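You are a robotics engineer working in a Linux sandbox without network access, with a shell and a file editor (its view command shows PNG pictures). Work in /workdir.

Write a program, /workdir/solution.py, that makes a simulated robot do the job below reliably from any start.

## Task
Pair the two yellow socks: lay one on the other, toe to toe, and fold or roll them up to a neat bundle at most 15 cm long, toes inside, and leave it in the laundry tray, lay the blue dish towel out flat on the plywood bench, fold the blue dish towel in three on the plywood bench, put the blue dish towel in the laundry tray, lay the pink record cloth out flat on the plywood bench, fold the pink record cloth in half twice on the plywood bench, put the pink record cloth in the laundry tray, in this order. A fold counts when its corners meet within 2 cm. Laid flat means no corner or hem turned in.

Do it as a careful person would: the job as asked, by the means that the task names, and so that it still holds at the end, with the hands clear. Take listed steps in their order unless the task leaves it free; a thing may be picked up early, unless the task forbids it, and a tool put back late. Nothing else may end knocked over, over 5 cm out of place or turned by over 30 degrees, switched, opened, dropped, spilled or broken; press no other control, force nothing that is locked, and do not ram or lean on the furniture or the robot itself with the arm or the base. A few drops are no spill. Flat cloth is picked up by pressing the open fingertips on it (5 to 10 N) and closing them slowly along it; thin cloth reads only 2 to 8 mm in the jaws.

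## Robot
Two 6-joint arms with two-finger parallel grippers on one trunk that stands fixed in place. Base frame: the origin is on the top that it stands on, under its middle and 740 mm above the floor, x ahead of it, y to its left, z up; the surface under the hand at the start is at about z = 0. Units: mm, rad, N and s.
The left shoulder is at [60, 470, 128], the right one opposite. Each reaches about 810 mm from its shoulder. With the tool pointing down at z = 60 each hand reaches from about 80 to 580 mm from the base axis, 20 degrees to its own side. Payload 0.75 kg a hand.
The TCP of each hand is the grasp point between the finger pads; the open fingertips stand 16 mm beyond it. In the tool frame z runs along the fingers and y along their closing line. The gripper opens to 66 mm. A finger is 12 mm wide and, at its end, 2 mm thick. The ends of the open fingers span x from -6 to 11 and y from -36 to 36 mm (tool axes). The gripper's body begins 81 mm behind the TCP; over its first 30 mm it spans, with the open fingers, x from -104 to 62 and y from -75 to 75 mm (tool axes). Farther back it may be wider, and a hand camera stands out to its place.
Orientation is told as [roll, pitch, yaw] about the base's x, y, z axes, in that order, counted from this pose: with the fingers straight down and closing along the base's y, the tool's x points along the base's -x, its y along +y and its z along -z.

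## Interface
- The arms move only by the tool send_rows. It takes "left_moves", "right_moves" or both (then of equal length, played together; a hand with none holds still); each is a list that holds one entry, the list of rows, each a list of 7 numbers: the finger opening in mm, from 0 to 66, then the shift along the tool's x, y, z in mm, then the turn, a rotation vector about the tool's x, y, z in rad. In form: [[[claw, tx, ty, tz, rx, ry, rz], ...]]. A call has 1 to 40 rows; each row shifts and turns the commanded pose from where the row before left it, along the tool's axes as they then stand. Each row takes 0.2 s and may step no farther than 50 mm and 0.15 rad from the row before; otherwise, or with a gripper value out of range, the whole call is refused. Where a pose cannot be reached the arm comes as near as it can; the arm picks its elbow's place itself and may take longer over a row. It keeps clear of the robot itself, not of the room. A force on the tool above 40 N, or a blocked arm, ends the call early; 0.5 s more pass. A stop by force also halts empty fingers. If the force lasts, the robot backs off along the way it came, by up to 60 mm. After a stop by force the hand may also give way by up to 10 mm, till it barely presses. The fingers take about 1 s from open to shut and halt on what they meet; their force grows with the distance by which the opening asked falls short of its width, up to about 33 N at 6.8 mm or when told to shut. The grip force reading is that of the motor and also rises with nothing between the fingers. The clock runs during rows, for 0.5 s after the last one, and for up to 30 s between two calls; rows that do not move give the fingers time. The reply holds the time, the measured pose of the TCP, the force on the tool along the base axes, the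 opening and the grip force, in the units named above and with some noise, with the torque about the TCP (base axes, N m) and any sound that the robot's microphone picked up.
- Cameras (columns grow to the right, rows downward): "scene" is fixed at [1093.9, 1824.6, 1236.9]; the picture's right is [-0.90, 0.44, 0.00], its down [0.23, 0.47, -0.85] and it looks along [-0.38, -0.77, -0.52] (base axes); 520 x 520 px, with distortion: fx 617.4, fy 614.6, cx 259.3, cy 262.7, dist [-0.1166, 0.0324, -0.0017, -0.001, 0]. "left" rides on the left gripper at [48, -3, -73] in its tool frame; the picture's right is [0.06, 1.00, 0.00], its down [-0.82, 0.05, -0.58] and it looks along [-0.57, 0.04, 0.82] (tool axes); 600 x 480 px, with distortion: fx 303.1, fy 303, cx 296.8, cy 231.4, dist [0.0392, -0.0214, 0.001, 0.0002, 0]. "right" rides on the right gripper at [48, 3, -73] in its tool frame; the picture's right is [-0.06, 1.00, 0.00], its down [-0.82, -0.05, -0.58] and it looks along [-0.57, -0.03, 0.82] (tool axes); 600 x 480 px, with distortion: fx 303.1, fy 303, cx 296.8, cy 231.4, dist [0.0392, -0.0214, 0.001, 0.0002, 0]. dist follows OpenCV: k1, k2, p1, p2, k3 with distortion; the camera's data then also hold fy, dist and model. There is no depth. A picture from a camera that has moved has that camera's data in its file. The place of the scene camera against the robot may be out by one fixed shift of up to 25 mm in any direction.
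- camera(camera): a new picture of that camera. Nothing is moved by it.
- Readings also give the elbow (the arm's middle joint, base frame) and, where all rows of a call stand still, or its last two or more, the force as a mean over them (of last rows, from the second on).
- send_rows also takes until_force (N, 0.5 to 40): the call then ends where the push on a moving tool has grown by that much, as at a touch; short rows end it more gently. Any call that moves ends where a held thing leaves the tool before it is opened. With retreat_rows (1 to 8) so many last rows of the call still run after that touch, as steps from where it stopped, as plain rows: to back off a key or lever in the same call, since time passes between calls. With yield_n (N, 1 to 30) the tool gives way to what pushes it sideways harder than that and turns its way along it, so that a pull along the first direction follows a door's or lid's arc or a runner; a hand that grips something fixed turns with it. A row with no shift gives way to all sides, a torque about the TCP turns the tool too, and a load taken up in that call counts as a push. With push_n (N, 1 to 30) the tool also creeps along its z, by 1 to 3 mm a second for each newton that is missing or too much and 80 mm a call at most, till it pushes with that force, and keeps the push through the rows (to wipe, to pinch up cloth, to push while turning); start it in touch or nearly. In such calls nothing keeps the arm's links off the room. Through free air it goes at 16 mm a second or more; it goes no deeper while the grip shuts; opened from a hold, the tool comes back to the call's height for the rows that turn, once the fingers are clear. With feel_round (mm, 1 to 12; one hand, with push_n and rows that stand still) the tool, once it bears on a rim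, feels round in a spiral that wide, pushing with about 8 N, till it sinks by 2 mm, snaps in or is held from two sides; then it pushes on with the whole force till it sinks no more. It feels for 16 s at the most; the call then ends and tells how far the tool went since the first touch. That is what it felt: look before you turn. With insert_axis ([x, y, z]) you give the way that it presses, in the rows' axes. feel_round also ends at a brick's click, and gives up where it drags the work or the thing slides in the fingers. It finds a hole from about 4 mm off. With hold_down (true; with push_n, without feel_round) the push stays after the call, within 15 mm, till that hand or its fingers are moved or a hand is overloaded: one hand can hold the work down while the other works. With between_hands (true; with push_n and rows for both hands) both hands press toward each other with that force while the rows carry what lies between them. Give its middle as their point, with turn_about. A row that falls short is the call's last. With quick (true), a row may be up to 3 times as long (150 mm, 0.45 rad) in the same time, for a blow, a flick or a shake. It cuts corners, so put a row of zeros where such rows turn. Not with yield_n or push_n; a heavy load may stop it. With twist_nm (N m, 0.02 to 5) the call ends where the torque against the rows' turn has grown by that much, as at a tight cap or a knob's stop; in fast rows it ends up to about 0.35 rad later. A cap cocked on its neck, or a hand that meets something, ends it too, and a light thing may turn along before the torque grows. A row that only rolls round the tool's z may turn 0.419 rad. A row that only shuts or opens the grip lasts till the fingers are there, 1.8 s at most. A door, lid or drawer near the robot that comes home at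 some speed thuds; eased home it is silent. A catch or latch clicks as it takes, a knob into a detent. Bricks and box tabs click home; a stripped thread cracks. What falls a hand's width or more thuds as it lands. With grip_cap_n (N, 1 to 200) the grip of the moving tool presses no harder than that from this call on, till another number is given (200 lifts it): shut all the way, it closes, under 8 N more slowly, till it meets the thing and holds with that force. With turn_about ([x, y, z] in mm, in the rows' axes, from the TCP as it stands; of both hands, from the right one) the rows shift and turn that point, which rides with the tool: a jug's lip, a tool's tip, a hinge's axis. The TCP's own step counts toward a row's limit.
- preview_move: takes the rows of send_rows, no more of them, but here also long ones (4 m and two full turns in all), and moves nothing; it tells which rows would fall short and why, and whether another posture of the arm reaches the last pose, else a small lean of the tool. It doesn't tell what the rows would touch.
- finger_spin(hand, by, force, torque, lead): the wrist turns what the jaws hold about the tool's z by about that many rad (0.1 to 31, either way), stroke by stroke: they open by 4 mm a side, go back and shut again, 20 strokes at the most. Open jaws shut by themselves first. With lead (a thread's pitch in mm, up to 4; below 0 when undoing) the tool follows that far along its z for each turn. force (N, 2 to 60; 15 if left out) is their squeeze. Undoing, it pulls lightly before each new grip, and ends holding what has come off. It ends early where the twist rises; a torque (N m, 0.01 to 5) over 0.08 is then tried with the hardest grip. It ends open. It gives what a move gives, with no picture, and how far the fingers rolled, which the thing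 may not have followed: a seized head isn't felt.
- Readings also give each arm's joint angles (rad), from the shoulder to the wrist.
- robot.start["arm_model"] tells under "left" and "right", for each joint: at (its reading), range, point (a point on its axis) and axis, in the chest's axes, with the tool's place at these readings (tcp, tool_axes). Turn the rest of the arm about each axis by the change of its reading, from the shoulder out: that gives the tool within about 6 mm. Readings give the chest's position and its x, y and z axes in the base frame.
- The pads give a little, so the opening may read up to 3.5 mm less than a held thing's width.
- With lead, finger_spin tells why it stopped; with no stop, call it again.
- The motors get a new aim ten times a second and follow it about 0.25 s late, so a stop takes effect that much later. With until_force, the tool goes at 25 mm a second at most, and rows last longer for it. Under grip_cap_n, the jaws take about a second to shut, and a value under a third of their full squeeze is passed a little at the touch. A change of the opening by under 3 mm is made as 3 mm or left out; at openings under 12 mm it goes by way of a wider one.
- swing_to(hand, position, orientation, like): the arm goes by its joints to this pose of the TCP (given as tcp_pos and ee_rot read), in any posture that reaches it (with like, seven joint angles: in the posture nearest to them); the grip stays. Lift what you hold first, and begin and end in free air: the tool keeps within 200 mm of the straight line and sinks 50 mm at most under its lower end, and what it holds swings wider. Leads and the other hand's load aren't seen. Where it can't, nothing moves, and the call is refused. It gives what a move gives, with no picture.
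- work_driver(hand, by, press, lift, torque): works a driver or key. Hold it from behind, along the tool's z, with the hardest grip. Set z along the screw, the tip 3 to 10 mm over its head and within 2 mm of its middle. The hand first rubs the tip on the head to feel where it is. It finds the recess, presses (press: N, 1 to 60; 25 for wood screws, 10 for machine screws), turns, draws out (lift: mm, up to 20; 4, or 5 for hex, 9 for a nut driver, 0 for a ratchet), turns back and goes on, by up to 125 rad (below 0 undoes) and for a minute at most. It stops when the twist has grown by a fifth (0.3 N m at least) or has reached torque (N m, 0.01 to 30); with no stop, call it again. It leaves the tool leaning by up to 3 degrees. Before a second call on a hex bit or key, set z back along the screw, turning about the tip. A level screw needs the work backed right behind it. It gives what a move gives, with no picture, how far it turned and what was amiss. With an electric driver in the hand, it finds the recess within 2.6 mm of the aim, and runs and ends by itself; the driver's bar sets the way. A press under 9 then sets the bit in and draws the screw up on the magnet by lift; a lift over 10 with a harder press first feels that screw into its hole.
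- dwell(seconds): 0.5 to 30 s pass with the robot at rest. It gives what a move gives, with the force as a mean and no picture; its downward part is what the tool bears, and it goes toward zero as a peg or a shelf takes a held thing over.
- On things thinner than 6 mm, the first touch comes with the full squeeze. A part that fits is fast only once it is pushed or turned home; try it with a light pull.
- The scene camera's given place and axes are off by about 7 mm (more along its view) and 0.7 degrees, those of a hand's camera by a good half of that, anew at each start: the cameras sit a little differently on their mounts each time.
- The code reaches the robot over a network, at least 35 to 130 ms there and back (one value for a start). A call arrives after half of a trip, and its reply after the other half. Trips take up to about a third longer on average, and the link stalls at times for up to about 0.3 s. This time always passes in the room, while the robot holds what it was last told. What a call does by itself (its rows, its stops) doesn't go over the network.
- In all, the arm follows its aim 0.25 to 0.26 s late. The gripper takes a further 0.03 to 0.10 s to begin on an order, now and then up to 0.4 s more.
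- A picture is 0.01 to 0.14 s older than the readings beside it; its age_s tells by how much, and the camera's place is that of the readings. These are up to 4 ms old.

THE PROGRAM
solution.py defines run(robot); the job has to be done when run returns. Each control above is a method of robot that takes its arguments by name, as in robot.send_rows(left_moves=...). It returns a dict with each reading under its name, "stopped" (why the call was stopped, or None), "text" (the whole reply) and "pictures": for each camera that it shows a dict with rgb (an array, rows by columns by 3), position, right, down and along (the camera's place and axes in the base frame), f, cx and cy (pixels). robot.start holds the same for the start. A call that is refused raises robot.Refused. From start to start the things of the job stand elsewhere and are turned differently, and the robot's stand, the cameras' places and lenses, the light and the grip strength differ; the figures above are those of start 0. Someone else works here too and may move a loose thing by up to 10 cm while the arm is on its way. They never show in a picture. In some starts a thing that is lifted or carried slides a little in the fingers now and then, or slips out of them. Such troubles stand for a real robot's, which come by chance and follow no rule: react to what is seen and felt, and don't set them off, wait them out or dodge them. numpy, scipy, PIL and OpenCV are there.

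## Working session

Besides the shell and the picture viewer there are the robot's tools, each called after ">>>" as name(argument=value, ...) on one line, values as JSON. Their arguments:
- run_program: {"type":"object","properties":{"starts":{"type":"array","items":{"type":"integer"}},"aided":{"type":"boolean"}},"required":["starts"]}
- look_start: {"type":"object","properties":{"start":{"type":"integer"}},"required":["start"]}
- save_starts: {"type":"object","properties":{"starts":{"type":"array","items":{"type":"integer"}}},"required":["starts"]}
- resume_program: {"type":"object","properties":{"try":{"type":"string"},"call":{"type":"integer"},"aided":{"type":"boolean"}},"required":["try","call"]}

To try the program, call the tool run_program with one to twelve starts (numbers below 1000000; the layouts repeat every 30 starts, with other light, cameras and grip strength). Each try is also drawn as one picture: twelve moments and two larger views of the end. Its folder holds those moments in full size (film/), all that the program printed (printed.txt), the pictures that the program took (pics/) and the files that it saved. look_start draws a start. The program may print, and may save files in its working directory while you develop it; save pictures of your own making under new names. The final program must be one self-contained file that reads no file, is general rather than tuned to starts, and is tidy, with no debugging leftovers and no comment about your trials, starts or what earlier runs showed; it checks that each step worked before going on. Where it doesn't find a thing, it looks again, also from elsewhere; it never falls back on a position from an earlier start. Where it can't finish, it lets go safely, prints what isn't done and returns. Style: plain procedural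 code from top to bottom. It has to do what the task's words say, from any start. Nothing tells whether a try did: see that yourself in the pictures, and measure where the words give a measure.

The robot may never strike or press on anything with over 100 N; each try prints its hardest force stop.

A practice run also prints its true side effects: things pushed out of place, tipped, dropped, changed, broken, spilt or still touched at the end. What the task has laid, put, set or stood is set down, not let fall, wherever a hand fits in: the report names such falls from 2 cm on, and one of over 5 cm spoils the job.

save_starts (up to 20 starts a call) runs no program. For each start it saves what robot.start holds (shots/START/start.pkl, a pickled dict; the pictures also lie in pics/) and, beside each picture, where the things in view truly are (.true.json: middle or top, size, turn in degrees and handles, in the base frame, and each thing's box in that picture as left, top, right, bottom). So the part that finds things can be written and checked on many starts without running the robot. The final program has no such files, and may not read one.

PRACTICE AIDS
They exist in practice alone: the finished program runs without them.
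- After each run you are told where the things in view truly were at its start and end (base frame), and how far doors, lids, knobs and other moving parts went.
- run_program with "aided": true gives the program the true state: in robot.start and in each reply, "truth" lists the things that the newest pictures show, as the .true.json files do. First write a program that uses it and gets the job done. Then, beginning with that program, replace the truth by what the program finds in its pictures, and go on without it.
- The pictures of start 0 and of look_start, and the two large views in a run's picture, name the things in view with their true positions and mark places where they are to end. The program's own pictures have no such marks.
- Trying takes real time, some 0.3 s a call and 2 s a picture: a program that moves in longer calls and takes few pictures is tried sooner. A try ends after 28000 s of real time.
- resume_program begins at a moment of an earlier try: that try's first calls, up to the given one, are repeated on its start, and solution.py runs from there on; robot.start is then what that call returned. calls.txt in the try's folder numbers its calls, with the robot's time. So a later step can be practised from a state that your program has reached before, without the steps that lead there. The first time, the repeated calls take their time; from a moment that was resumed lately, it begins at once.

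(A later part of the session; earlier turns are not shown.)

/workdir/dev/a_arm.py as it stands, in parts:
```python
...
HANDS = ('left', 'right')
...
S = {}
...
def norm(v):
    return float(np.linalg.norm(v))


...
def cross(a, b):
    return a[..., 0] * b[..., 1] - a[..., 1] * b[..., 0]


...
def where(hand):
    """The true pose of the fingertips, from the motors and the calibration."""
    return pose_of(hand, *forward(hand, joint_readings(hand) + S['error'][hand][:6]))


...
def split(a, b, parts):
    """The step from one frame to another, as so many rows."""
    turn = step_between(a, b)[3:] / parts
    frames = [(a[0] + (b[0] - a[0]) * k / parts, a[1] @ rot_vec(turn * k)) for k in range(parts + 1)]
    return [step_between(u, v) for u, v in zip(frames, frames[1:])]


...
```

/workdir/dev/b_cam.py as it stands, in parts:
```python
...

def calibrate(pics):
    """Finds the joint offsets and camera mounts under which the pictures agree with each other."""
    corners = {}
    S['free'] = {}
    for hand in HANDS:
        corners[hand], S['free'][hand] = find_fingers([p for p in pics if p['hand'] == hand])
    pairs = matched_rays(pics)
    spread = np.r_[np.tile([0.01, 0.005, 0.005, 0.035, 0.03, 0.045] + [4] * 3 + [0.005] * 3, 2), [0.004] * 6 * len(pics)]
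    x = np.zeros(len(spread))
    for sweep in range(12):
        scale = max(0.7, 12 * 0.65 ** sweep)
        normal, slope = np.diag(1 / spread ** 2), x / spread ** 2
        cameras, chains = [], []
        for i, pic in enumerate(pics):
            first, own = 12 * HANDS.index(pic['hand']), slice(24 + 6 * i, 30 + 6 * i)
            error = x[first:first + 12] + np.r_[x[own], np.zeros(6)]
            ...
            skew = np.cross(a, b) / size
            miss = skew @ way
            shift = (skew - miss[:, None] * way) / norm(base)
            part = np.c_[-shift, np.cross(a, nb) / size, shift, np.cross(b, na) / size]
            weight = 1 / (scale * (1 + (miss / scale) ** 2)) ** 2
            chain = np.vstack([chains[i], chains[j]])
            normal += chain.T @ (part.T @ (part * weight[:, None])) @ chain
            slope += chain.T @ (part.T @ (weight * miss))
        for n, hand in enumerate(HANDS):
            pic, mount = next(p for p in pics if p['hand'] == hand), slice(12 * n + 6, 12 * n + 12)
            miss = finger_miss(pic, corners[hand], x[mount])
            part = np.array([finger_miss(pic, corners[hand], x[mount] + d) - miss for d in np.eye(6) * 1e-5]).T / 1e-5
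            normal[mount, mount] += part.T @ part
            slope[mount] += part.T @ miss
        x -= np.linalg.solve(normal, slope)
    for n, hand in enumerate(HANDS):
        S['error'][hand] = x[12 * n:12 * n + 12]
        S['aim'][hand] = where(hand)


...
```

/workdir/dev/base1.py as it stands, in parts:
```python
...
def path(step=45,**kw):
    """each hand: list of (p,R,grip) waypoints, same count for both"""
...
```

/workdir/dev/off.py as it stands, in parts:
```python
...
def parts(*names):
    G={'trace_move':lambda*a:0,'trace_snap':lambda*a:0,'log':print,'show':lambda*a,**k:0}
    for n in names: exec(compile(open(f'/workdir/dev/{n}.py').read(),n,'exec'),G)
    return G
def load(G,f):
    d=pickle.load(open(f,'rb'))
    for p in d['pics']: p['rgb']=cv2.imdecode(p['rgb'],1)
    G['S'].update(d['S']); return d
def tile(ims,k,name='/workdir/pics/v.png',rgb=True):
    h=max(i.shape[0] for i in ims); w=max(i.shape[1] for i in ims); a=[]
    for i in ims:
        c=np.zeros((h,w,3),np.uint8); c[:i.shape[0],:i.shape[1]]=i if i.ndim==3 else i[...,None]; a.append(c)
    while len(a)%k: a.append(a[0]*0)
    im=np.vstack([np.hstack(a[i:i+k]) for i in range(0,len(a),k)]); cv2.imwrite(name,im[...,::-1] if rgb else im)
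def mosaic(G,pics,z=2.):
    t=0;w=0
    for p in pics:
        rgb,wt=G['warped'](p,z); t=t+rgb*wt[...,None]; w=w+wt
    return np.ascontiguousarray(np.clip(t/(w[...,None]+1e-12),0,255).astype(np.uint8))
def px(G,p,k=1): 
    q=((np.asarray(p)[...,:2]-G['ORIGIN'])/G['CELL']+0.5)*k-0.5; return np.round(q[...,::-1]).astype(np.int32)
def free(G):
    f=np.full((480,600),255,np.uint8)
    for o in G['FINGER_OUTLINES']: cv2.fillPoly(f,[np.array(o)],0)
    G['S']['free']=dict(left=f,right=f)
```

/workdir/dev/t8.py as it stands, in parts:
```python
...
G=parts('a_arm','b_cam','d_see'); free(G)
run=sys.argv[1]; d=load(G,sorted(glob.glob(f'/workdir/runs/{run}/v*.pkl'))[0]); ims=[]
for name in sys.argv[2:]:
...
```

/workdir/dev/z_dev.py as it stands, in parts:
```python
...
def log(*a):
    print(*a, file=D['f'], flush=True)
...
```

```bash
cd /workdir/runs; grep -B4 -E "RES pinch.*-> 0.0" 022_start22/log.txt | sed 's/stops so far[^|]*//; s/real=[0-9]*//' | cut -c1-260 | head -42; grep -h "RES pinch" 022_start22/log.txt | sed 's/off=[^]]*]//g; s/lean=[^]]*]//g' | cut -c1-150
```

```text
[61] rows=1 t=82.6   | l [261.  33.  24.] [0.37 0.06 0.03] lag[ 1. -1.  0.] Fz=1.7 op=51.5/0.2 | r [ 469. -213.   19.] [0.94 0.03 0.02] lag[ 2. -1.  3.] Fz=2.1 op=51.8/0.0
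[62] rows=3 t=83.9   | l [260.  35.   6.] [0.37 0.07 0.02] lag[ 2. -2.  4.] Fz=11.0 op=51.1/0.0 | r [ 466. -215.    0.] [0.94 0.04 0.03] lag[ 4. -1.  6.] Fz=5.9 op=51.8/0.1
[63] rows=2 t=84.9   | l [260.  36.   6.] [0.37 0.07 0.02] lag[ 2. -2.  4.] Fz=11.5 op=51.1/0.0 | r [ 467. -214.   -0.] [0.94 0.04 0.03] lag[ 5. -0. 10.] Fz=9.1 op=51.5/0.0
[64] rows=13 t=88.2   | l [271.  13.  25.] [0.37 0.06 0.05] lag[  1.   4. -12.] Fz=-1.1 op=0.0/13.3 | r [ 442. -202.   16.] [0.94 0.   0.01] lag[ -3.  -5. -14.] Fz=-3.7 op=2.2/6.0
RES pinch 52 {'left': 'err=[-0.  2.] z=6 F=11.5 -> 0.0/13.3 off=[2. 4.] lean=[0.06 0.02]', 'right': 'err=[ 0. -1.] z=-0 F=9.1 -> 2.2/6.0 off=[-3. -4.] lean=[0.02 0.03]'}
--
[75] rows=1 t=98.8   | l [267.  35.  50.] [0.35 0.04 0.05] lag[  4.   3. -11.] Fz=-0.6 op=51.8/0.0 | r [ 448. -218.   63.] [ 2.26 -0.11  0.13] lag[ 2. -2.  3.] Fz=2.3 op=51.8/0.0
[76] rows=1 t=99.6   | l [268.  33.  26.] [0.34 0.05 0.02] lag[4. 1. 3.] Fz=2.1 op=51.8/0.1 | r [ 448. -218.   19.] [ 2.25 -0.1   0.13] lag[ 2. -2.  4.] Fz=2.1 op=51.8/0.0
[77] rows=3 t=100.9   | l [263.  34.   5.] [0.35 0.05 0.01] lag[6. 0. 6.] Fz=11.4 op=51.5/0.1 | r [ 446. -218.    1.] [ 2.25 -0.09  0.14] lag[ 6. -1.  7.] Fz=10.1 op=51.5/0.0
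[78] rows=13 t=104.1   | l [272.  12.  25.] [0.34 0.05 0.05] lag[  0.   5. -11.] Fz=-2.9 op=0.0/15.7 | r [ 422. -235.   20.] [ 2.26 -0.13  0.12] lag[ -3.  -2. -11.] Fz=-4.6 op=4.0/7.1
RES pinch 52 {'left': 'err=[-0.  2.] z=5 F=11.4 -> 0.0/15.7 off=[0. 5.] lean=[0.04 0.02]', 'right': 'err=[ 1. -1.] z=1 F=10.1 -> 4.0/7.1 off=[-3. -2.] lean=[-0.11  0.14]'}
--
[146] rows=1 t=197.0   | l [416. 176.  26.] [-1.59  0.   -0.17] lag[2. 2. 3.] Fz=2.8 op=52.6/0.1 | r [409. -65.  20.] [1.53 0.02 0.17] lag[ 0. -2.  4.] Fz=1.8 op=52.6/0.1
[147] rows=3 t=198.2   | l [413. 176.   6.] [-1.59  0.01 -0.18] lag[5. 2. 4.] Fz=5.8 op=52.6/0.1 | r [409. -65.  -0.] [1.53 0.02 0.17] lag[ 2. -0.  5.] Fz=8.9 op=52.6/0.6
[148] rows=2 t=199.3   | l [414. 175.   6.] [-1.59  0.01 -0.18] lag[5. 1. 8.] Fz=12.2 op=52.6/0.2 | r [410. -65.  -0.] [1.53 0.02 0.17] lag[ 2. -0.  5.] Fz=8.3 op=52.6/0.1
[149] rows=13 t=202.5   | l [385. 179.  25.] [-1.59 -0.01 -0.16] lag[ -2.   4. -11.] Fz=-4.1 op=0.0/0.0 | r [383. -69.  13.] [ 1.53 -0.01  0.15] lag[  0.  -6. -17.] Fz=-4.0 op=2.2/19.5
RES pinch 52 {'left': 'err=[1. 1.] z=6 F=12.2 -> 0.0/0.0 off=[-2.  4.] lean=[-0.   -0.18]', 'right': 'err=[ 0. -1.] z=-0 F=8.3 -> 2.2/19.5 off=[-0. -7.] lean=[0.01 0.18]'}
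--
[158] rows=2 t=210.2   | l [413. 171.  63.] [-1.63 -0.01 -0.17] lag[-3.  7.  3.] Fz=-0.4 op=51.5/0.1 | r [401. -72.  60.] [1.53 0.01 0.15] lag[-1. -4. -0.] Fz=0.6 op=52.2/0.0
[159] rows=1 t=211.0   | l [419. 167.  28.] [-1.64 -0.   -0.17] lag[2. 3. 6.] Fz=2.0 op=51.5/0.1 | r [404. -69.  21.] [1.52 0.02 0.17] lag[ 3. -1.  5.] Fz=3.1 op=52.2/0.1
[160] rows=3 t=212.2   | l [416. 166.   6.] [-1.63 -0.   -0.18] lag[5. 5. 7.] Fz=10.7 op=51.8/0.6 | r [401. -70.  -0.] [1.52 0.02 0.17] lag[ 4. -1.  6.] Fz=7.5 op=52.2/0.4
[161] rows=13 t=215.5   | l [386. 168.  24.] [-1.63 -0.03 -0.16] lag[ -4.   3. -12.] Fz=-4.3 op=0.0/0.0 | r [374. -72.  13.] [ 1.52 -0.01  0.14] lag[ -2.  -6. -17.] Fz=-4.6 op=1.8/10.2
RES pinch 52 {'left': 'err=[0. 3.] z=6 F=10.7 -> 0.0/0.0 off=[-4.  3.] lean=[-0.01 -0.18]', 'right': 'err=[-0. -3.] z=-0 F=7.5 -> 1.8/10.2 off=[-2. -6.] lean=[0.01 0.18]'}
--
[172] rows=1 t=225.1   | l [414. 160.  63.] [-1.67 -0.01 -0.17] lag[-1.  2.  4.] Fz=0.7 op=51.8/0.0 | r [390. -84.  56.] [1.46 0.02 0.15] lag[-1. -7. -4.] Fz=-0.7 op=51.8/0.0
[173] rows=1 t=225.9   | l [416. 159.  26.] [-1.67 -0.01 -0.17] lag[1. 1. 3.] Fz=1.9 op=51.8/0.1 | r [395. -80.  17.] [1.45 0.03 0.17] lag[ 3. -3.  2.] Fz=1.9 op=51.8/0.0
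[174] rows=3 t=227.2   | l [414. 160.   6.] [-1.67 -0.01 -0.18] lag[3. 1. 7.] Fz=11.2 op=52.2/0.8 | r [392. -79.  -0.] [1.46 0.03 0.17] lag[ 8. -3.  7.] Fz=10.9 op=52.2/0.8
[175] rows=13 t=230.4   | l [385. 164.  24.] [-1.67 -0.04 -0.16] lag[ -3.   4. -12.] Fz=-3.6 op=0.0/2.8 | r [362. -80.  14.] [1.46 0.01 0.14] lag[ -2.  -6. -16.] Fz=-4.4 op=1.8/12.2
RES pinch 52 {'left': 'err=[-1.  2.] z=6 F=11.2 -> 0.0/2.8 off=[-3.  4.] lean=[-0.02 -0.18]', 'right': 'err=[ 2. -2.] z=-0 F=10.9 -> 1.8/12.2 off=[-3. -7.] lean=[0.02 0.18]'}
--
[184] rows=2 t=238.1   | l [414. 155.  59.] [-1.74 -0.03 -0.16] lag[-2.  7. -1.] Fz=0.6 op=52.2/0.0 | r [376. -82.  57.] [1.43 0.02 0.15] lag[-4. -4. -3.] Fz=-0.1 op=52.2/0.0
[185] rows=1 t=238.9   | l [420. 151.  27.] [-1.74 -0.02 -0.17] lag[3. 3. 4.] Fz=2.7 op=52.2/0.0 | r [381. -79.  18.] [1.44 0.03 0.17] lag[ 1. -1.  2.] Fz=2.8 op=52.2/0.1
[186] rows=3 t=240.2   | l [415. 150.   6.] [-1.74 -0.02 -0.17] lag[4. 3. 6.] Fz=8.8 op=52.6/0.8 | r [381. -79.   0.] [1.43 0.04 0.18] lag[3. 0. 7.] Fz=12.2 op=52.2/1.1
[187] rows=13 t=243.4   | l [388. 157.  24.] [-1.74 -0.04 -0.15] lag[ -3.   4. -12.] Fz=-4.6 op=0.0/25.8 | r [354. -81.  15.] [1.43 0.01 0.14] lag[ -0.  -7. -15.] Fz=-4.1 op=1.8/8.4
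RES pinch 52 {'left': 'err=[-1.  2.] z=6 F=8.8 -> 0.0/25.8 off=[-3.  5.] lean=[-0.03 -0.18]', 'right': 'err=[ 1. -1.] z=0 F=12.2 -> 1.8/8.4 off=[-1. -7.] lean=[0.03 0.18]'}
--
[255] rows=2 t=334.9   | l [329.  27.  60.] [-1.69 -0.05 -0.47] lag[-3.  6. -0.] Fz=0.2 op=52.2/0.1 | r [ 311. -131.   57.] [1.47 0.05 0.47] lag[-3. -6. -3.] Fz=1.1 op=52.6/0.2
[256] rows=1 t=335.8   | l [333.  22.  26.] [-1.68 -0.04 -0.48] lag[0. 2. 3.] Fz=2.1 op=52.2/0.0 | r [ 316. -127.   18.] [1.47 0.06 0.47] lag[ 2. -1.  3.] Fz=2.3 op=52.6/0.0
[257] rows=3 t=337.0   | l [333.  21.  11.] [-1.68 -0.04 -0.49] lag[2. 0. 9.] Fz=8.4 op=52.2/0.2 | r [ 315. -126.    2.] [1.46 0.07 0.49] lag[5. 1. 8.] Fz=10.3 op=52.6/0.0
[258] rows=13 t=340.2   | l [306.  30.  23.] [-1.68 -0.06 -0.46] lag[ -0.   6. -15.] Fz=-4.9 op=2.2/21.2 | r [ 286. -129.   23.] [1.47 0.04 0.45] lag[ -2.  -6. -10.] Fz=-4.6 op=0.0/8.3
RES pinch 52 {'left': 'err=[1. 1.] z=11 F=8.4 -> 2.2/21.2 off=[-0.  7.] lean=[-0.05 -0.48]', 'right': 'err=[ 2. -0.] z=2 F=10.3 -> 0.0/8.3 off=[-2. -6.] lean=[0.05 0.48]'}
--
RES pinch 60 {'left': 'err=[1. 1.] z=8 F=12.8 -> 4.0/21.6  '}
RES pinch 60 {'left': 'err=[ 4. -0.] z=8 F=19.9 -> 7.6/23.9  '}
RES pinch 58 {'right': 'err=[-0. -1.] z=-1 F=15.3 -> 9.7/32.1  '}
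RES pinch 52 {'left': 'err=[-0.  2.] z=6 F=11.5 -> 0.0/13.3  ', 'right': 'err=[ 0. -1.] z=-0 F=9.1 -> 2.2/6.0  '}
RES pinch 52 {'left': 'err=[-0.  2.] z=5 F=11.4 -> 0.0/15.7  ', 'right': 'err=[ 1. -1.] z=1 F=10.1 -> 4.0/7.1  '}
RES pinch 58 {'right': 'err=[-0. -2.] z=-0 F=12.9 -> 2.2/5.5  '}
RES pinch 52 {'left': 'err=[1. 1.] z=5 F=11.0 -> 1.4/23.6  ', 'right': 'err=[ 0. -1.] z=-0 F=11.0 -> 2.5/32.9  '}
RES pinch 52 {'left': 'err=[1. 2.] z=8 F=8.8 -> 1.8/25.9  ', 'right': 'err=[ 0. -1.] z=0 F=9.1 -> 2.2/19.9  '}
RES pinch 52 {'left': 'err=[1. 1.] z=6 F=12.2 -> 0.0/0.0  ', 'right': 'err=[ 0. -1.] z=-0 F=8.3 -> 2.2/19.5  '}
RES pinch 52 {'left': 'err=[0. 3.] z=6 F=10.7 -> 0.0/0.0  ', 'right': 'err=[-0. -3.] z=-0 F=7.5 -> 1.8/10.2  '}
RES pinch 52 {'left': 'err=[-1.  2.] z=6 F=11.2 -> 0.0/2.8  ', 'right': 'err=[ 2. -2.] z=-0 F=10.9 -> 1.8/12.2  '}
RES pinch 52 {'left': 'err=[-1.  2.] z=6 F=8.8 -> 0.0/25.8  ', 'right': 'err=[ 1. -1.] z=0 F=12.2 -> 1.8/8.4  '}
RES pinch 66.0 {'left': 'err=[-1.  4.] z=4 F=10.6 -> 1.8/33.1  '}
RES pinch 66.0 {'left': 'err=[1. 3.] z=6 F=11.9 -> 9.0/32.4  '}
RES pinch 58 {'left': 'err=[1. 2.] z=7 F=8.1 -> 7.9/19.9  '}
RES pinch 52 {'left': 'err=[1. 1.] z=11 F=8.4 -> 2.2/21.2  ', 'right': 'err=[ 2. -0.] z=2 F=10.3 -> 0.0/8.3  '}
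RES pinch 52 {'left': 'err=[ 1. -0.] z=11 F=10.9 -> 2.2/32.5  ', 'right': 'err=[ 1. -1.] z=2 F=13.5 -> 8.3/26.4  '}
RES pinch 52 {'left': 'err=[-3.  3.] z=5 F=11.0 -> 1.8/30.2  ', 'right': 'err=[ 3. -4.] z=-1 F=8.5 -> 1.8/24.6  '}
RES pinch 52 {'left': 'err=[-1.  2.] z=6 F=11.2 -> 0.0/14.1  ', 'right': 'err=[-1. -1.] z=-1 F=11.0 -> 1.8/24.9  '}
```

```bash
cd /workdir/dev; cat > t16.py <<'EOF'
import sys; sys.path.insert(0,'/workdir/dev')
from off import *
G=parts('a_arm','b_cam','d_see'); free(G); ims=[]
fs=sorted(glob.glob('/workdir/runs/022_start22/v*.pkl'))
for i,pts in ((8,[(260,36)]),(26,[(414,175)]),(29,[(416,166)]),(32,[(414,160)])):
    d=load(G,fs[i-1]); print(fs[i-1],[p['hand'] for p in d['pics']])
    for p in d['pics']:
        if p['hand']!='left': continue
        im=p['rgb'].copy(); t=d['truth']['pink record cloth'][0]['own_corners']
        for c in t:
            u,v=G['project'](p,np.array([c],float)); cv2.circle(im,(int(u[0]),int(v[0])),4,(255,0,0),1)
        for c in pts:
            for z in (0,6):
                u,v=G['project'](p,np.array([[*c,z]],float)); cv2.circle(im,(int(u[0]),int(v[0])),3,(0,0,255),1)
        ims.append(im[40:400,100:500])
print(G['S']['error'])
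tile(ims,4)
EOF
python t16.py; grep -n "RES flatten\|RES fold" ../runs/022_start22/log.txt | cut -c1-200 | head -12
```

```text
/workdir/runs/022_start22/v008_look.pkl ['left', 'right']
/workdir/runs/022_start22/v026_look.pkl ['left', 'right']
/workdir/runs/022_start22/v029_look.pkl ['left', 'right']
/workdir/runs/022_start22/v032_find.pkl ['left', 'right', 'left']
{'left': array([-0.01894558, -0.00226276, -0.00141925,  0.08687225,  0.02956216,
       -0.04015618,  0.088438  , -0.28761808,  0.14108081,  0.00367287,
       -0.00590929,  0.00314813]), 'right': array([-2.67376697e-03,  3.89733224e-03,  4.69308855e-04,  3.45026497e-02,
        2.41930674e-02,  5.20777669e-03,  9.49301792e-01,  4.73740528e+00,
       -5.75911514e+00,  3.78408888e-03,  5.53397290e-03, -2.17799630e-03])}
42:RES flatten 0 share 0.25 view 3 t 47.7 [[367, -358, 1], [343, -295, 1], [357, -159, 1], [374, -300, 13]] open 0.26 top 55.0
66:RES flatten 1 share 0.57 view 7 t 77.9 [[257, 32, 1], [367, -73, 1], [478, -229, 1], [346, -28, 15]] open 0.55 top 32.0
86:RES flatten 2 share 0.54 view 11 t 95.1 [[256, 32, 1], [369, -74, 1], [468, -227, 17], [349, -26, 17]] open 0.52 top 31.0
105:RES flatten 3 share 0.50 view 15 t 111.1 [[262, 38, 1], [369, -77, 1], [429, -247, 20], [355, -27, 19]] open 0.49 top 35.0
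129:RES flatten 4 share 0.70 view 19 t 139.4 [[462, -219, 17], [328, -64, 1], [276, 94, 1], [350, -107, 1]] open 0.68 top 19.0
158:RES flatten 5 share 0.64 view 22 t 168.5 [[499, -260, 26], [365, -66, 1], [489, 108, 4], [314, -80, 2]] open 0.61 top 27.0
182:RES flatten 6 share 1.04 view 25 t 192.6 [[428, -82, 3], [421, 180, 1], [167, 190, 10], [168, -66, 2]] open 0.97 top 10.0
184:RES fold [[418.0, 190.0], [418.0, -82.0], [153.0, 195.0], [168.0, -72.0]]
201:RES fold [[419.0, 179.0], [410.0, -86.0], [155.0, 194.0], [172.0, -74.0]]
219:RES fold [[423.0, 173.0], [400.0, -94.0], [170.0, 198.0], [163.0, -66.0]]
235:RES fold [[423.0, 162.0], [389.0, -97.0], [159.0, 207.0], [155.0, -64.0]]
252:RES fold [[168.0, 210.0], [427.0, 155.0], [149.0, -59.0], [385.0, -106.0]]
```

View /workdir/pics/v.png

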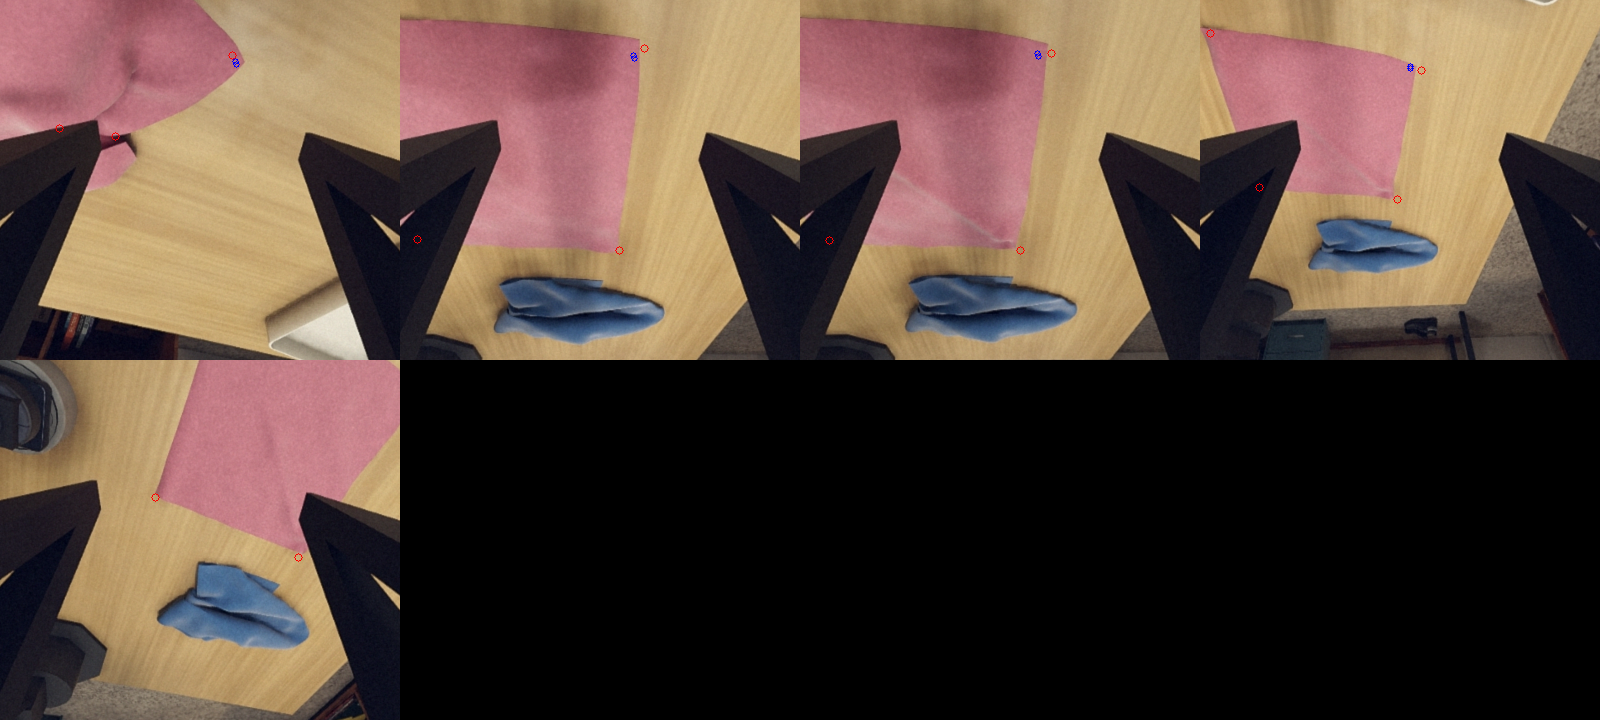

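```bash
cd /workdir/dev; cat > t17.py <<'EOF'
import sys; sys.path.insert(0,'/workdir/dev')
from off import *
G=parts('a_arm','b_cam','d_see'); O=pickle.load(open('/tmp/shapes.pkl','rb')); np.set_printoptions(precision=0,suppress=True,linewidth=200)
R={}
for o in O:
    if o['open']<0.88 or '/022_' not in o['file'] and '/017_' not in o['file']: continue
    box=G['box_of'](o['shape'],np.array([1.,0])).reshape(4,2); S=pickle.load(open(o['file'],'rb'))['S']
    full=np.array([277,402,277,402]) if o['colour']=='blue' else np.full(4,259)
    c=o['corners']; side=np.linalg.norm(np.roll(c,-1,0)[:,:2]-c[:,:2],axis=1); ok=(np.abs(side-full)<6)
    good=(ok|np.roll(ok,1))&(c[:,2]<6)
    for k in range(4):
        j=np.linalg.norm(box-c[k,:2],axis=1).argmin()
        if good[k] and np.linalg.norm(box[j]-c[k,:2])<25: R.setdefault((o['file'].split('/')[-2],o['colour']),[[],[],[],[],None])[j].append(box[j]-c[k,:2]); R[(o['file'].split('/')[-2],o['colour'])][4]=S['floor']
print('near-right near-left far-right far-left')
for k,v in R.items(): print(k,*[f"{np.median(e,0)}x{len(e)}" if e else '   -   ' for e in v[:4]],{h[0]:round(z) for h,z in v[4].items()})
EOF
python t17.py
```

```text
near-right near-left far-right far-left
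('017_start0', 'blue') [ 3. -2.]x2 [6. 4.]x1    -       -    {'l': 3, 'r': 3}
('017_start1', 'pink') [-1. -2.]x1 [1. 0.]x1 [ 1. -9.]x1 [5. 3.]x1 {'l': 5, 'r': 3}
('017_start3', 'blue')    -    [-1.  4.]x1    -       -    {'l': 2, 'r': 2}
('017_start4', 'pink')    -       -       -    [-1.  7.]x1 {'l': 0, 'r': 3}
('017_start7', 'pink') [-1. -4.]x2 [-2.  6.]x2    -       -    {'l': 4, 'r': 0}
('022_start13', 'blue') [ 2. -6.]x3 [ 4. -2.]x2 [11. -3.]x3    -    {'l': 0, 'r': 6}
('022_start15', 'blue')    -    [ 5. -3.]x3 [ 4. -8.]x2 [ 7. -0.]x1 {'l': 3, 'r': 3}
('022_start16', 'pink')    -    [ 7. -1.]x3 [ -7. -10.]x1    -    {'l': 7, 'r': 0}
('022_start18', 'blue') [-1.  4.]x3 [-2. -2.]x2    -    [-0.  5.]x4 {'l': 3, 'r': 5}
('022_start19', 'pink') [-7. -1.]x2    -    [ 3. -2.]x3 [-2.  4.]x3 {'l': 4, 'r': 4}
('022_start2', 'blue') [4. 2.]x5 [ 1. -4.]x4 [2. 5.]x6 [12. -3.]x5 {'l': 2, 'r': 4}
('022_start21', 'blue')    -       -    [ 1. -3.]x5 [ 1. -5.]x3 {'l': 0, 'r': 4}
('022_start22', 'pink') [-15.  -1.]x4 [-18.  13.]x1 [-6.  2.]x3 [-13.  10.]x3 {'l': 6, 'r': -1}
('022_start25', 'pink')    -    [1. 9.]x1 [13. -8.]x1    -    {'l': 4, 'r': 4}
('022_start9', 'blue') [-1. -3.]x1 [2. 0.]x2 [  3. -17.]x1 [  9. -11.]x1 {'l': 4, 'r': 4}
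```

```bash
cd /workdir/dev; cat > t18.py <<'EOF'
"""per-picture residual joint errors with a loose prior"""
import sys,time; sys.path.insert(0,'/workdir/dev')
from off import *
src=open('b_cam.py').read().replace("[0.004] * 6 * len(pics)]","OWN * len(pics)]").replace("    for n, hand in enumerate(HANDS):\n        S['error'][hand] = x[12","    S['x']=x; S['pairs']=pairs\n    for n, hand in enumerate(HANDS):\n        S['error'][hand] = x[12").replace("        S['aim'][hand] = where(hand)\n","")
G=parts('a_arm'); exec(src,G); np.set_printoptions(precision=0,suppress=True,linewidth=200)
run=sys.argv[1]; fs=sorted(glob.glob(f'/workdir/runs/{run}/v*.pkl'))
pics=load(G,fs[0])['pics']; print(len(pics),fs[0])
for i in sys.argv[2:]: pics+=load(G,fs[int(i)-1])['pics'][:2]
for own in ([0.004]*6,[0.004]*3+[0.02]*3):
    G['OWN']=own; t=time.time(); G['calibrate'](pics); x=G['S']['x']
    print(own,time.time()-t); print(x[:6]*1e3,x[6:9],x[9:12]*1e3,'|',x[12:18]*1e3,x[18:21],x[21:24]*1e3)
    cnt=np.zeros(len(pics),int)
    for i,j,a,b in G['S']['pairs']: cnt[[i,j]]+=len(a)
    for h in ('left','right'):
        for i,p in enumerate(pics):
            if p['hand']==h: print(h[0],i,cnt[i],np.round(p['q'],1).tolist(),x[24+6*i:30+6*i]*1e3)
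EOF
python t18.py 022_start22 25 26 22
```

```text
14 /workdir/runs/022_start22/v001_survey.pkl
[0.004, 0.004, 0.004, 0.004, 0.004, 0.004] 1.8893043994903564
[-20.  -3.  -1.  87.  27. -41.] [-0. -0.  1.] [ 2. -4.  3.] | [-4.  5.  0. 34. 23.  7.] [ 1.  5. -6.] [ 2.  4. -3.]
l 0 391 [-0.2, -0.1, 1.4, 0.0, 1.8, -0.2] [ 2.  3. -1.  2.  0.  1.]
l 2 412 [-0.2, -0.5, 2.0, 0.0, 1.2, 0.3] [-1.  0.  1.  0. -0.  1.]
l 4 447 [-0.7, 0.1, 1.5, 0.0, 1.5, -0.6] [-0.  1.  1. -1. -0. -0.]
l 6 350 [-0.5, 0.1, 0.9, 0.0, 2.1, 0.8] [ 1.  1. -1.  2. -2. -1.]
l 8 491 [-0.9, 0.1, 0.7, 0.0, 2.1, 0.0] [-2. -2. -0. -2.  2. -1.]
l 10 469 [-0.6, 0.4, 0.9, 0.0, 1.9, -0.9] [-1.  1.  0. -2.  0.  2.]
l 12 543 [-0.6, 0.2, 0.9, -0.7, 1.9, -1.0] [-2. -3. -2. -2. -2. -3.]
l 14 285 [-0.6, 0.1, 1.1, -0.2, 1.8, 1.0] [ 1. -1.  1.  2.  1. -1.]
l 16 52 [-0.6, 0.1, 1.6, -0.2, 1.3, 1.0] [-1. -0.  1. -1.  0. -0.]
l 18 273 [-0.6, 0.1, 1.1, -0.2, 1.8, 1.0] [ 1. -1.  0.  2.  1.  2.]
r 1 419 [0.2, -0.1, 1.4, -0.0, 1.9, 0.2] [ 1. -1.  1. -1.  0. -0.]
r 3 394 [0.2, -0.5, 2.0, -0.0, 1.2, -0.3] [-1. -1. -1. -1.  0.  2.]
r 5 435 [0.7, 0.1, 1.5, -0.0, 1.5, 0.6] [-0.  3. -1.  2.  2.  4.]
r 7 266 [0.5, 0.1, 0.9, -0.0, 2.1, -0.8] [ 1. -0. -1.  2. -1.  2.]
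r 9 420 [0.9, 0.2, 0.6, -0.0, 2.1, -0.0] [ 1.  0. -0. -0.  0. -2.]
r 11 484 [0.6, 0.3, 0.9, -0.0, 1.9, 0.9] [-1.  2.  3. -0.  0. -2.]
r 13 425 [0.6, 0.2, 0.9, 0.7, 1.9, 1.0] [ 2.  0.  1. -2.  1. -2.]
r 15 251 [0.7, 0.2, 0.9, 0.0, 1.9, -0.8] [-1.  1.  0.  1. -0. -2.]
r 17 69 [0.8, 0.4, 1.3, 0.1, 1.3, -0.7] [-3. -1. -1. -2. -1. -1.]
r 19 262 [0.7, 0.2, 0.8, 0.0, 1.9, -0.8] [ 1. -0. -0.  2. -1.  0.]
[0.004, 0.004, 0.004, 0.02, 0.02, 0.02] 1.8242597579956055
[-15.  -1.  -1.  81.  18. -34.] [-0. -1.  1.] [-0. -7.  3.] | [-4.  5.  0. 20. 15.  1.] [ 1.  4. -5.] [-3.  4. -2.]
l 0 391 [-0.2, -0.1, 1.4, 0.0, 1.8, -0.2] [ 0.  2. -1.  6.  2.  1.]
l 2 412 [-0.2, -0.5, 2.0, 0.0, 1.2, 0.3] [ 0.  1.  1. -0. -0.  2.]
l 4 447 [-0.7, 0.1, 1.5, 0.0, 1.5, -0.6] [ 0.  1.  0.  3. -3.  1.]
l 6 350 [-0.5, 0.1, 0.9, 0.0, 2.1, 0.8] [ 0.  1.  0.  7. -1. -5.]
l 8 491 [-0.9, 0.1, 0.7, 0.0, 2.1, 0.0] [ 0. -5. -3.  0.  8. -3.]
l 10 469 [-0.6, 0.4, 0.9, 0.0, 1.9, -0.9] [-1.  0.  1.  0. -3.  2.]
l 12 543 [-0.6, 0.2, 0.9, -0.7, 1.9, -1.0] [ 1. -0. -1. -4.  3. -5.]
l 14 285 [-0.6, 0.1, 1.1, -0.2, 1.8, 1.0] [-1. -0.  1.  7. -1.  1.]
l 16 52 [-0.6, 0.1, 1.6, -0.2, 1.3, 1.0] [-0.  0.  0. -1.  2.  0.]
l 18 273 [-0.6, 0.1, 1.1, -0.2, 1.8, 1.0] [-2. -1.  2.  8.  2.  0.]
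r 1 419 [0.2, -0.1, 1.4, -0.0, 1.9, 0.2] [ 1. -1. -1.  3.  2. -0.]
r 3 394 [0.2, -0.5, 2.0, -0.0, 1.2, -0.3] [-0. -1. -0.  1. -1.  9.]
r 5 435 [0.7, 0.1, 1.5, -0.0, 1.5, 0.6] [ 2.  0. -2.  9.  3. 19.]
r 7 266 [0.5, 0.1, 0.9, -0.0, 2.1, -0.8] [-1. -0. -0.  5. -2. -1.]
r 9 420 [0.9, 0.2, 0.6, -0.0, 2.1, -0.0] [ 1.  1.  0. -2.  6. -6.]
r 11 484 [0.6, 0.3, 0.9, -0.0, 1.9, 0.9] [-3.  4.  2.  2.  2. -1.]
r 13 425 [0.6, 0.2, 0.9, 0.7, 1.9, 1.0] [ 1.  2.  2. -2. 10. -9.]
r 15 251 [0.7, 0.2, 0.9, 0.0, 1.9, -0.8] [-1. -1.  1.  1.  4. -5.]
r 17 69 [0.8, 0.4, 1.3, 0.1, 1.3, -0.7] [ -1.  -0.  -1. -13. -17.  -3.]
r 19 262 [0.7, 0.2, 0.8, 0.0, 1.9, -0.8] [ 0. -1. -0.  5.  0. -2.]
```

```bash
cd /workdir/dev; cat > t19.py <<'EOF'
"""triangulated features on the bench"""
import sys,time; sys.path.insert(0,'/workdir/dev')
from off import *
G=parts('a_arm','b_cam','d_see'); free(G); np.set_printoptions(precision=1,suppress=True,linewidth=200); ims=[]
for run in sys.argv[1:]:
    pics=load(G,sorted(glob.glob(f'/workdir/runs/{run}/v*.pkl'))[0])['pics']
    cams=[G['camera_pose'](p) for p in pics]; P=[]
    for i,j,a,b in G['matched_rays'](pics):
        a,b=a@cams[i][1].T,b@cams[j][1].T; base=cams[j][0]-cams[i][0]; n=np.cross(a,b); nn=(n*n).sum(1)
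        s=(np.cross(base,b)*n).sum(1)/nn; miss=np.abs(n@base)/np.sqrt(nn)
        p=cams[i][0]+s[:,None]*a; ok=(nn>0.02)&(miss<5)&(np.abs(p[:,2])<25)&(s>0)
        P+=[[*q,i%2+j%2] for q in p[ok]]
    P=np.array(P); m=mosaic(G,pics,0.)
    for p in P: cv2.circle(m,tuple(px(G,p).tolist()),2,(255,0,0) if p[2]>4 else (0,0,255) if p[2]<-4 else (0,160,0),-1)
    ims.append(m); print(run,len(P),[ (int((P[:,3]==k).sum()),np.percentile(P[P[:,3]==k,2],[25,50,75])) for k in range(3) if (P[:,3]==k).any()],{h[0]:round(z,1) for h,z in pickle.load(open(sorted(glob.glob(f'/workdir/runs/{run}/v*.pkl'))[-1],'rb'))['S']['floor'].items()})
tile(ims,3)
EOF
python t19.py 022_start{22,2,9,13,25,26}
```

```text
022_start22 117 [(12, array([11. , 14. , 18.7])), (13, array([-6.3, -4. , -0.5])), (92, array([-8.3,  1.4, 13.3]))] {'l': 6.1, 'r': -0.9}
022_start2 90 [(29, array([-4.8, -0.2, 11.6])), (32, array([10. , 12.1, 14.5])), (29, array([-2. , 10.5, 17.8]))] {'l': 2.1, 'r': 4.3}
022_start9 154 [(15, array([-2.5,  2.3, 11.4])), (55, array([1.3, 4. , 5.3])), (84, array([-1.3,  5.3, 15.2]))] {'l': 5.6, 'r': 5.3}
022_start13 92 [(14, array([ 0.9,  6.7, 13.7])), (27, array([-0.1,  5.3,  7.5])), (51, array([-1.2,  5. , 14.7]))] {'l': -0.1, 'r': 5.9}
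022_start25 137 [(25, array([ 3.3,  7.8, 19.6])), (33, array([-0.8,  1.8,  6.4])), (79, array([-3.1,  6.7, 14.9]))] {'l': 4.0, 'r': 3.5}
022_start26 132 [(27, array([-0.9,  4.7, 10.5])), (22, array([-10.7,  -3.8,  -0.5])), (83, array([-0.4, 10.7, 18. ]))] {'l': 4.8, 'r': 2.9}
```

View /workdir/pics/v.png

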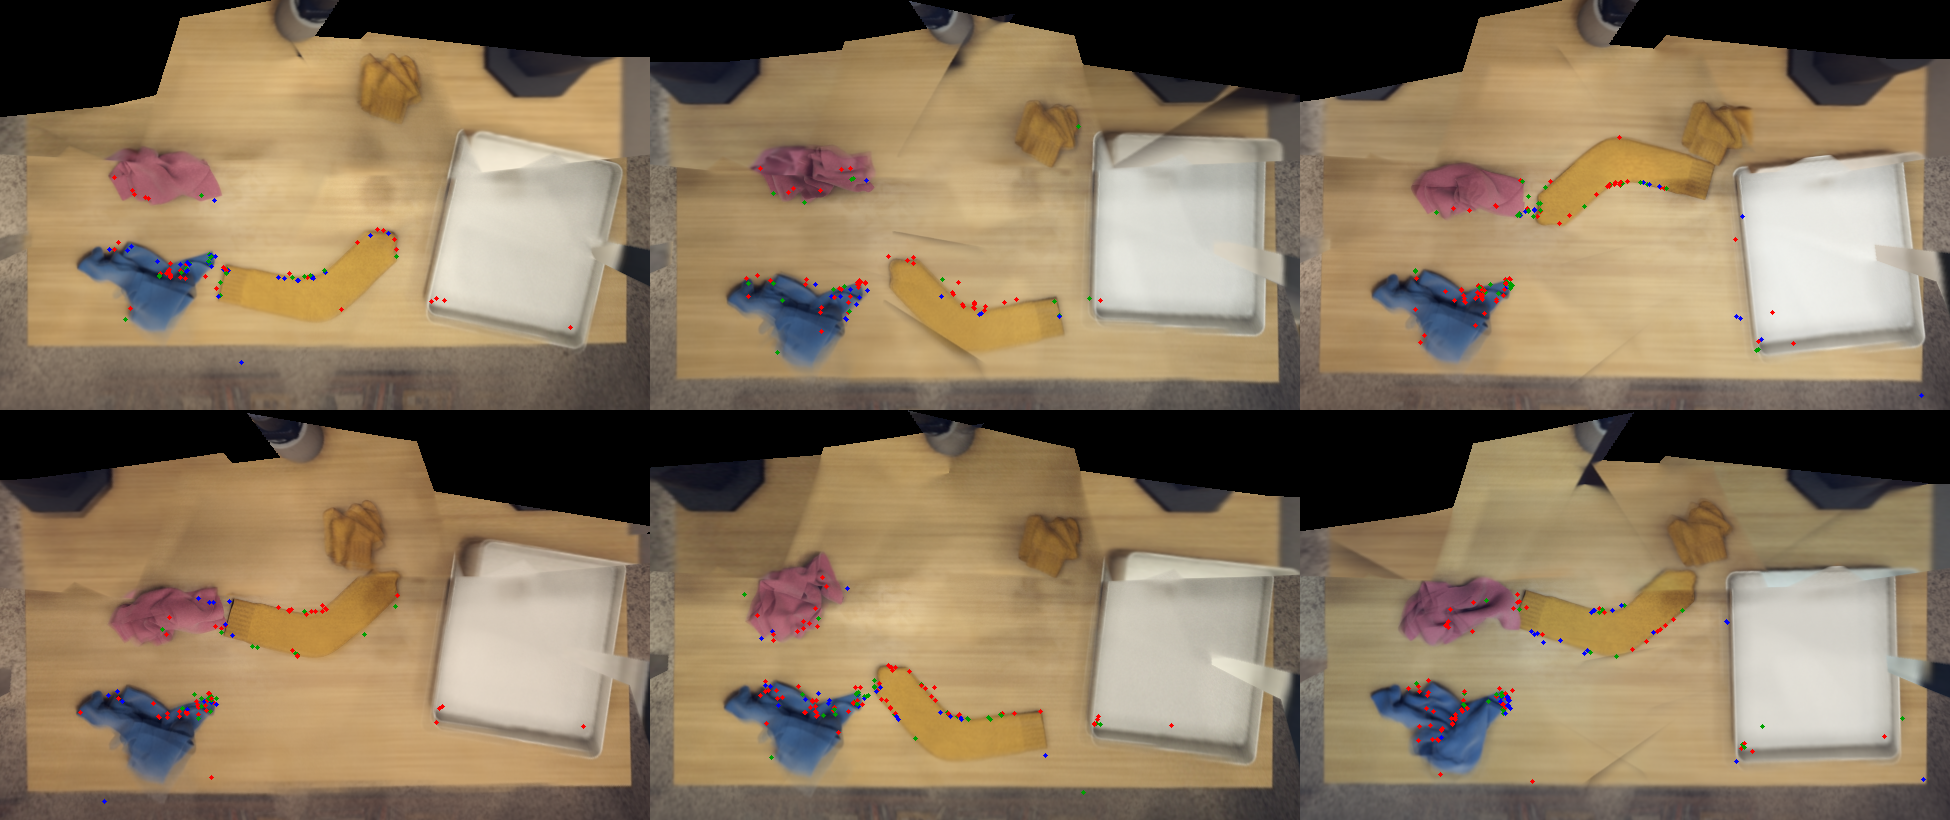

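```bash
cd /workdir/dev; cat > t20.py <<'EOF'
import sys,time; sys.path.insert(0,'/workdir/dev')
from off import *
from scipy import ndimage
G=parts('a_arm','b_cam','d_see'); free(G); ims=[]
for run in sys.argv[1:]:
    pics=load(G,sorted(glob.glob(f'/workdir/runs/{run}/v*.pkl'))[0])['pics']
    for p in pics[2:12:2]+pics[7:8]:
        rgb,w=G['warped'](p,0.); wood=ndimage.binary_erosion((G['likeness'](cv2.GaussianBlur(rgb,(0,0),1.5),p['hand'],'wood')>0)&(w>0.003)&G['S']['bench'],iterations=4)
        g=np.log(rgb.sum(-1)); f=(cv2.GaussianBlur(g,(0,0),sigmaX=3,sigmaY=0.8)-cv2.GaussianBlur(g,(0,0),sigmaX=3,sigmaY=3))*wood
        ims.append(np.clip(128+f*4000,0,255).astype(np.uint8))
tile(ims,3)
EOF
python t20.py 022_start22
```

```text
(no output)
```

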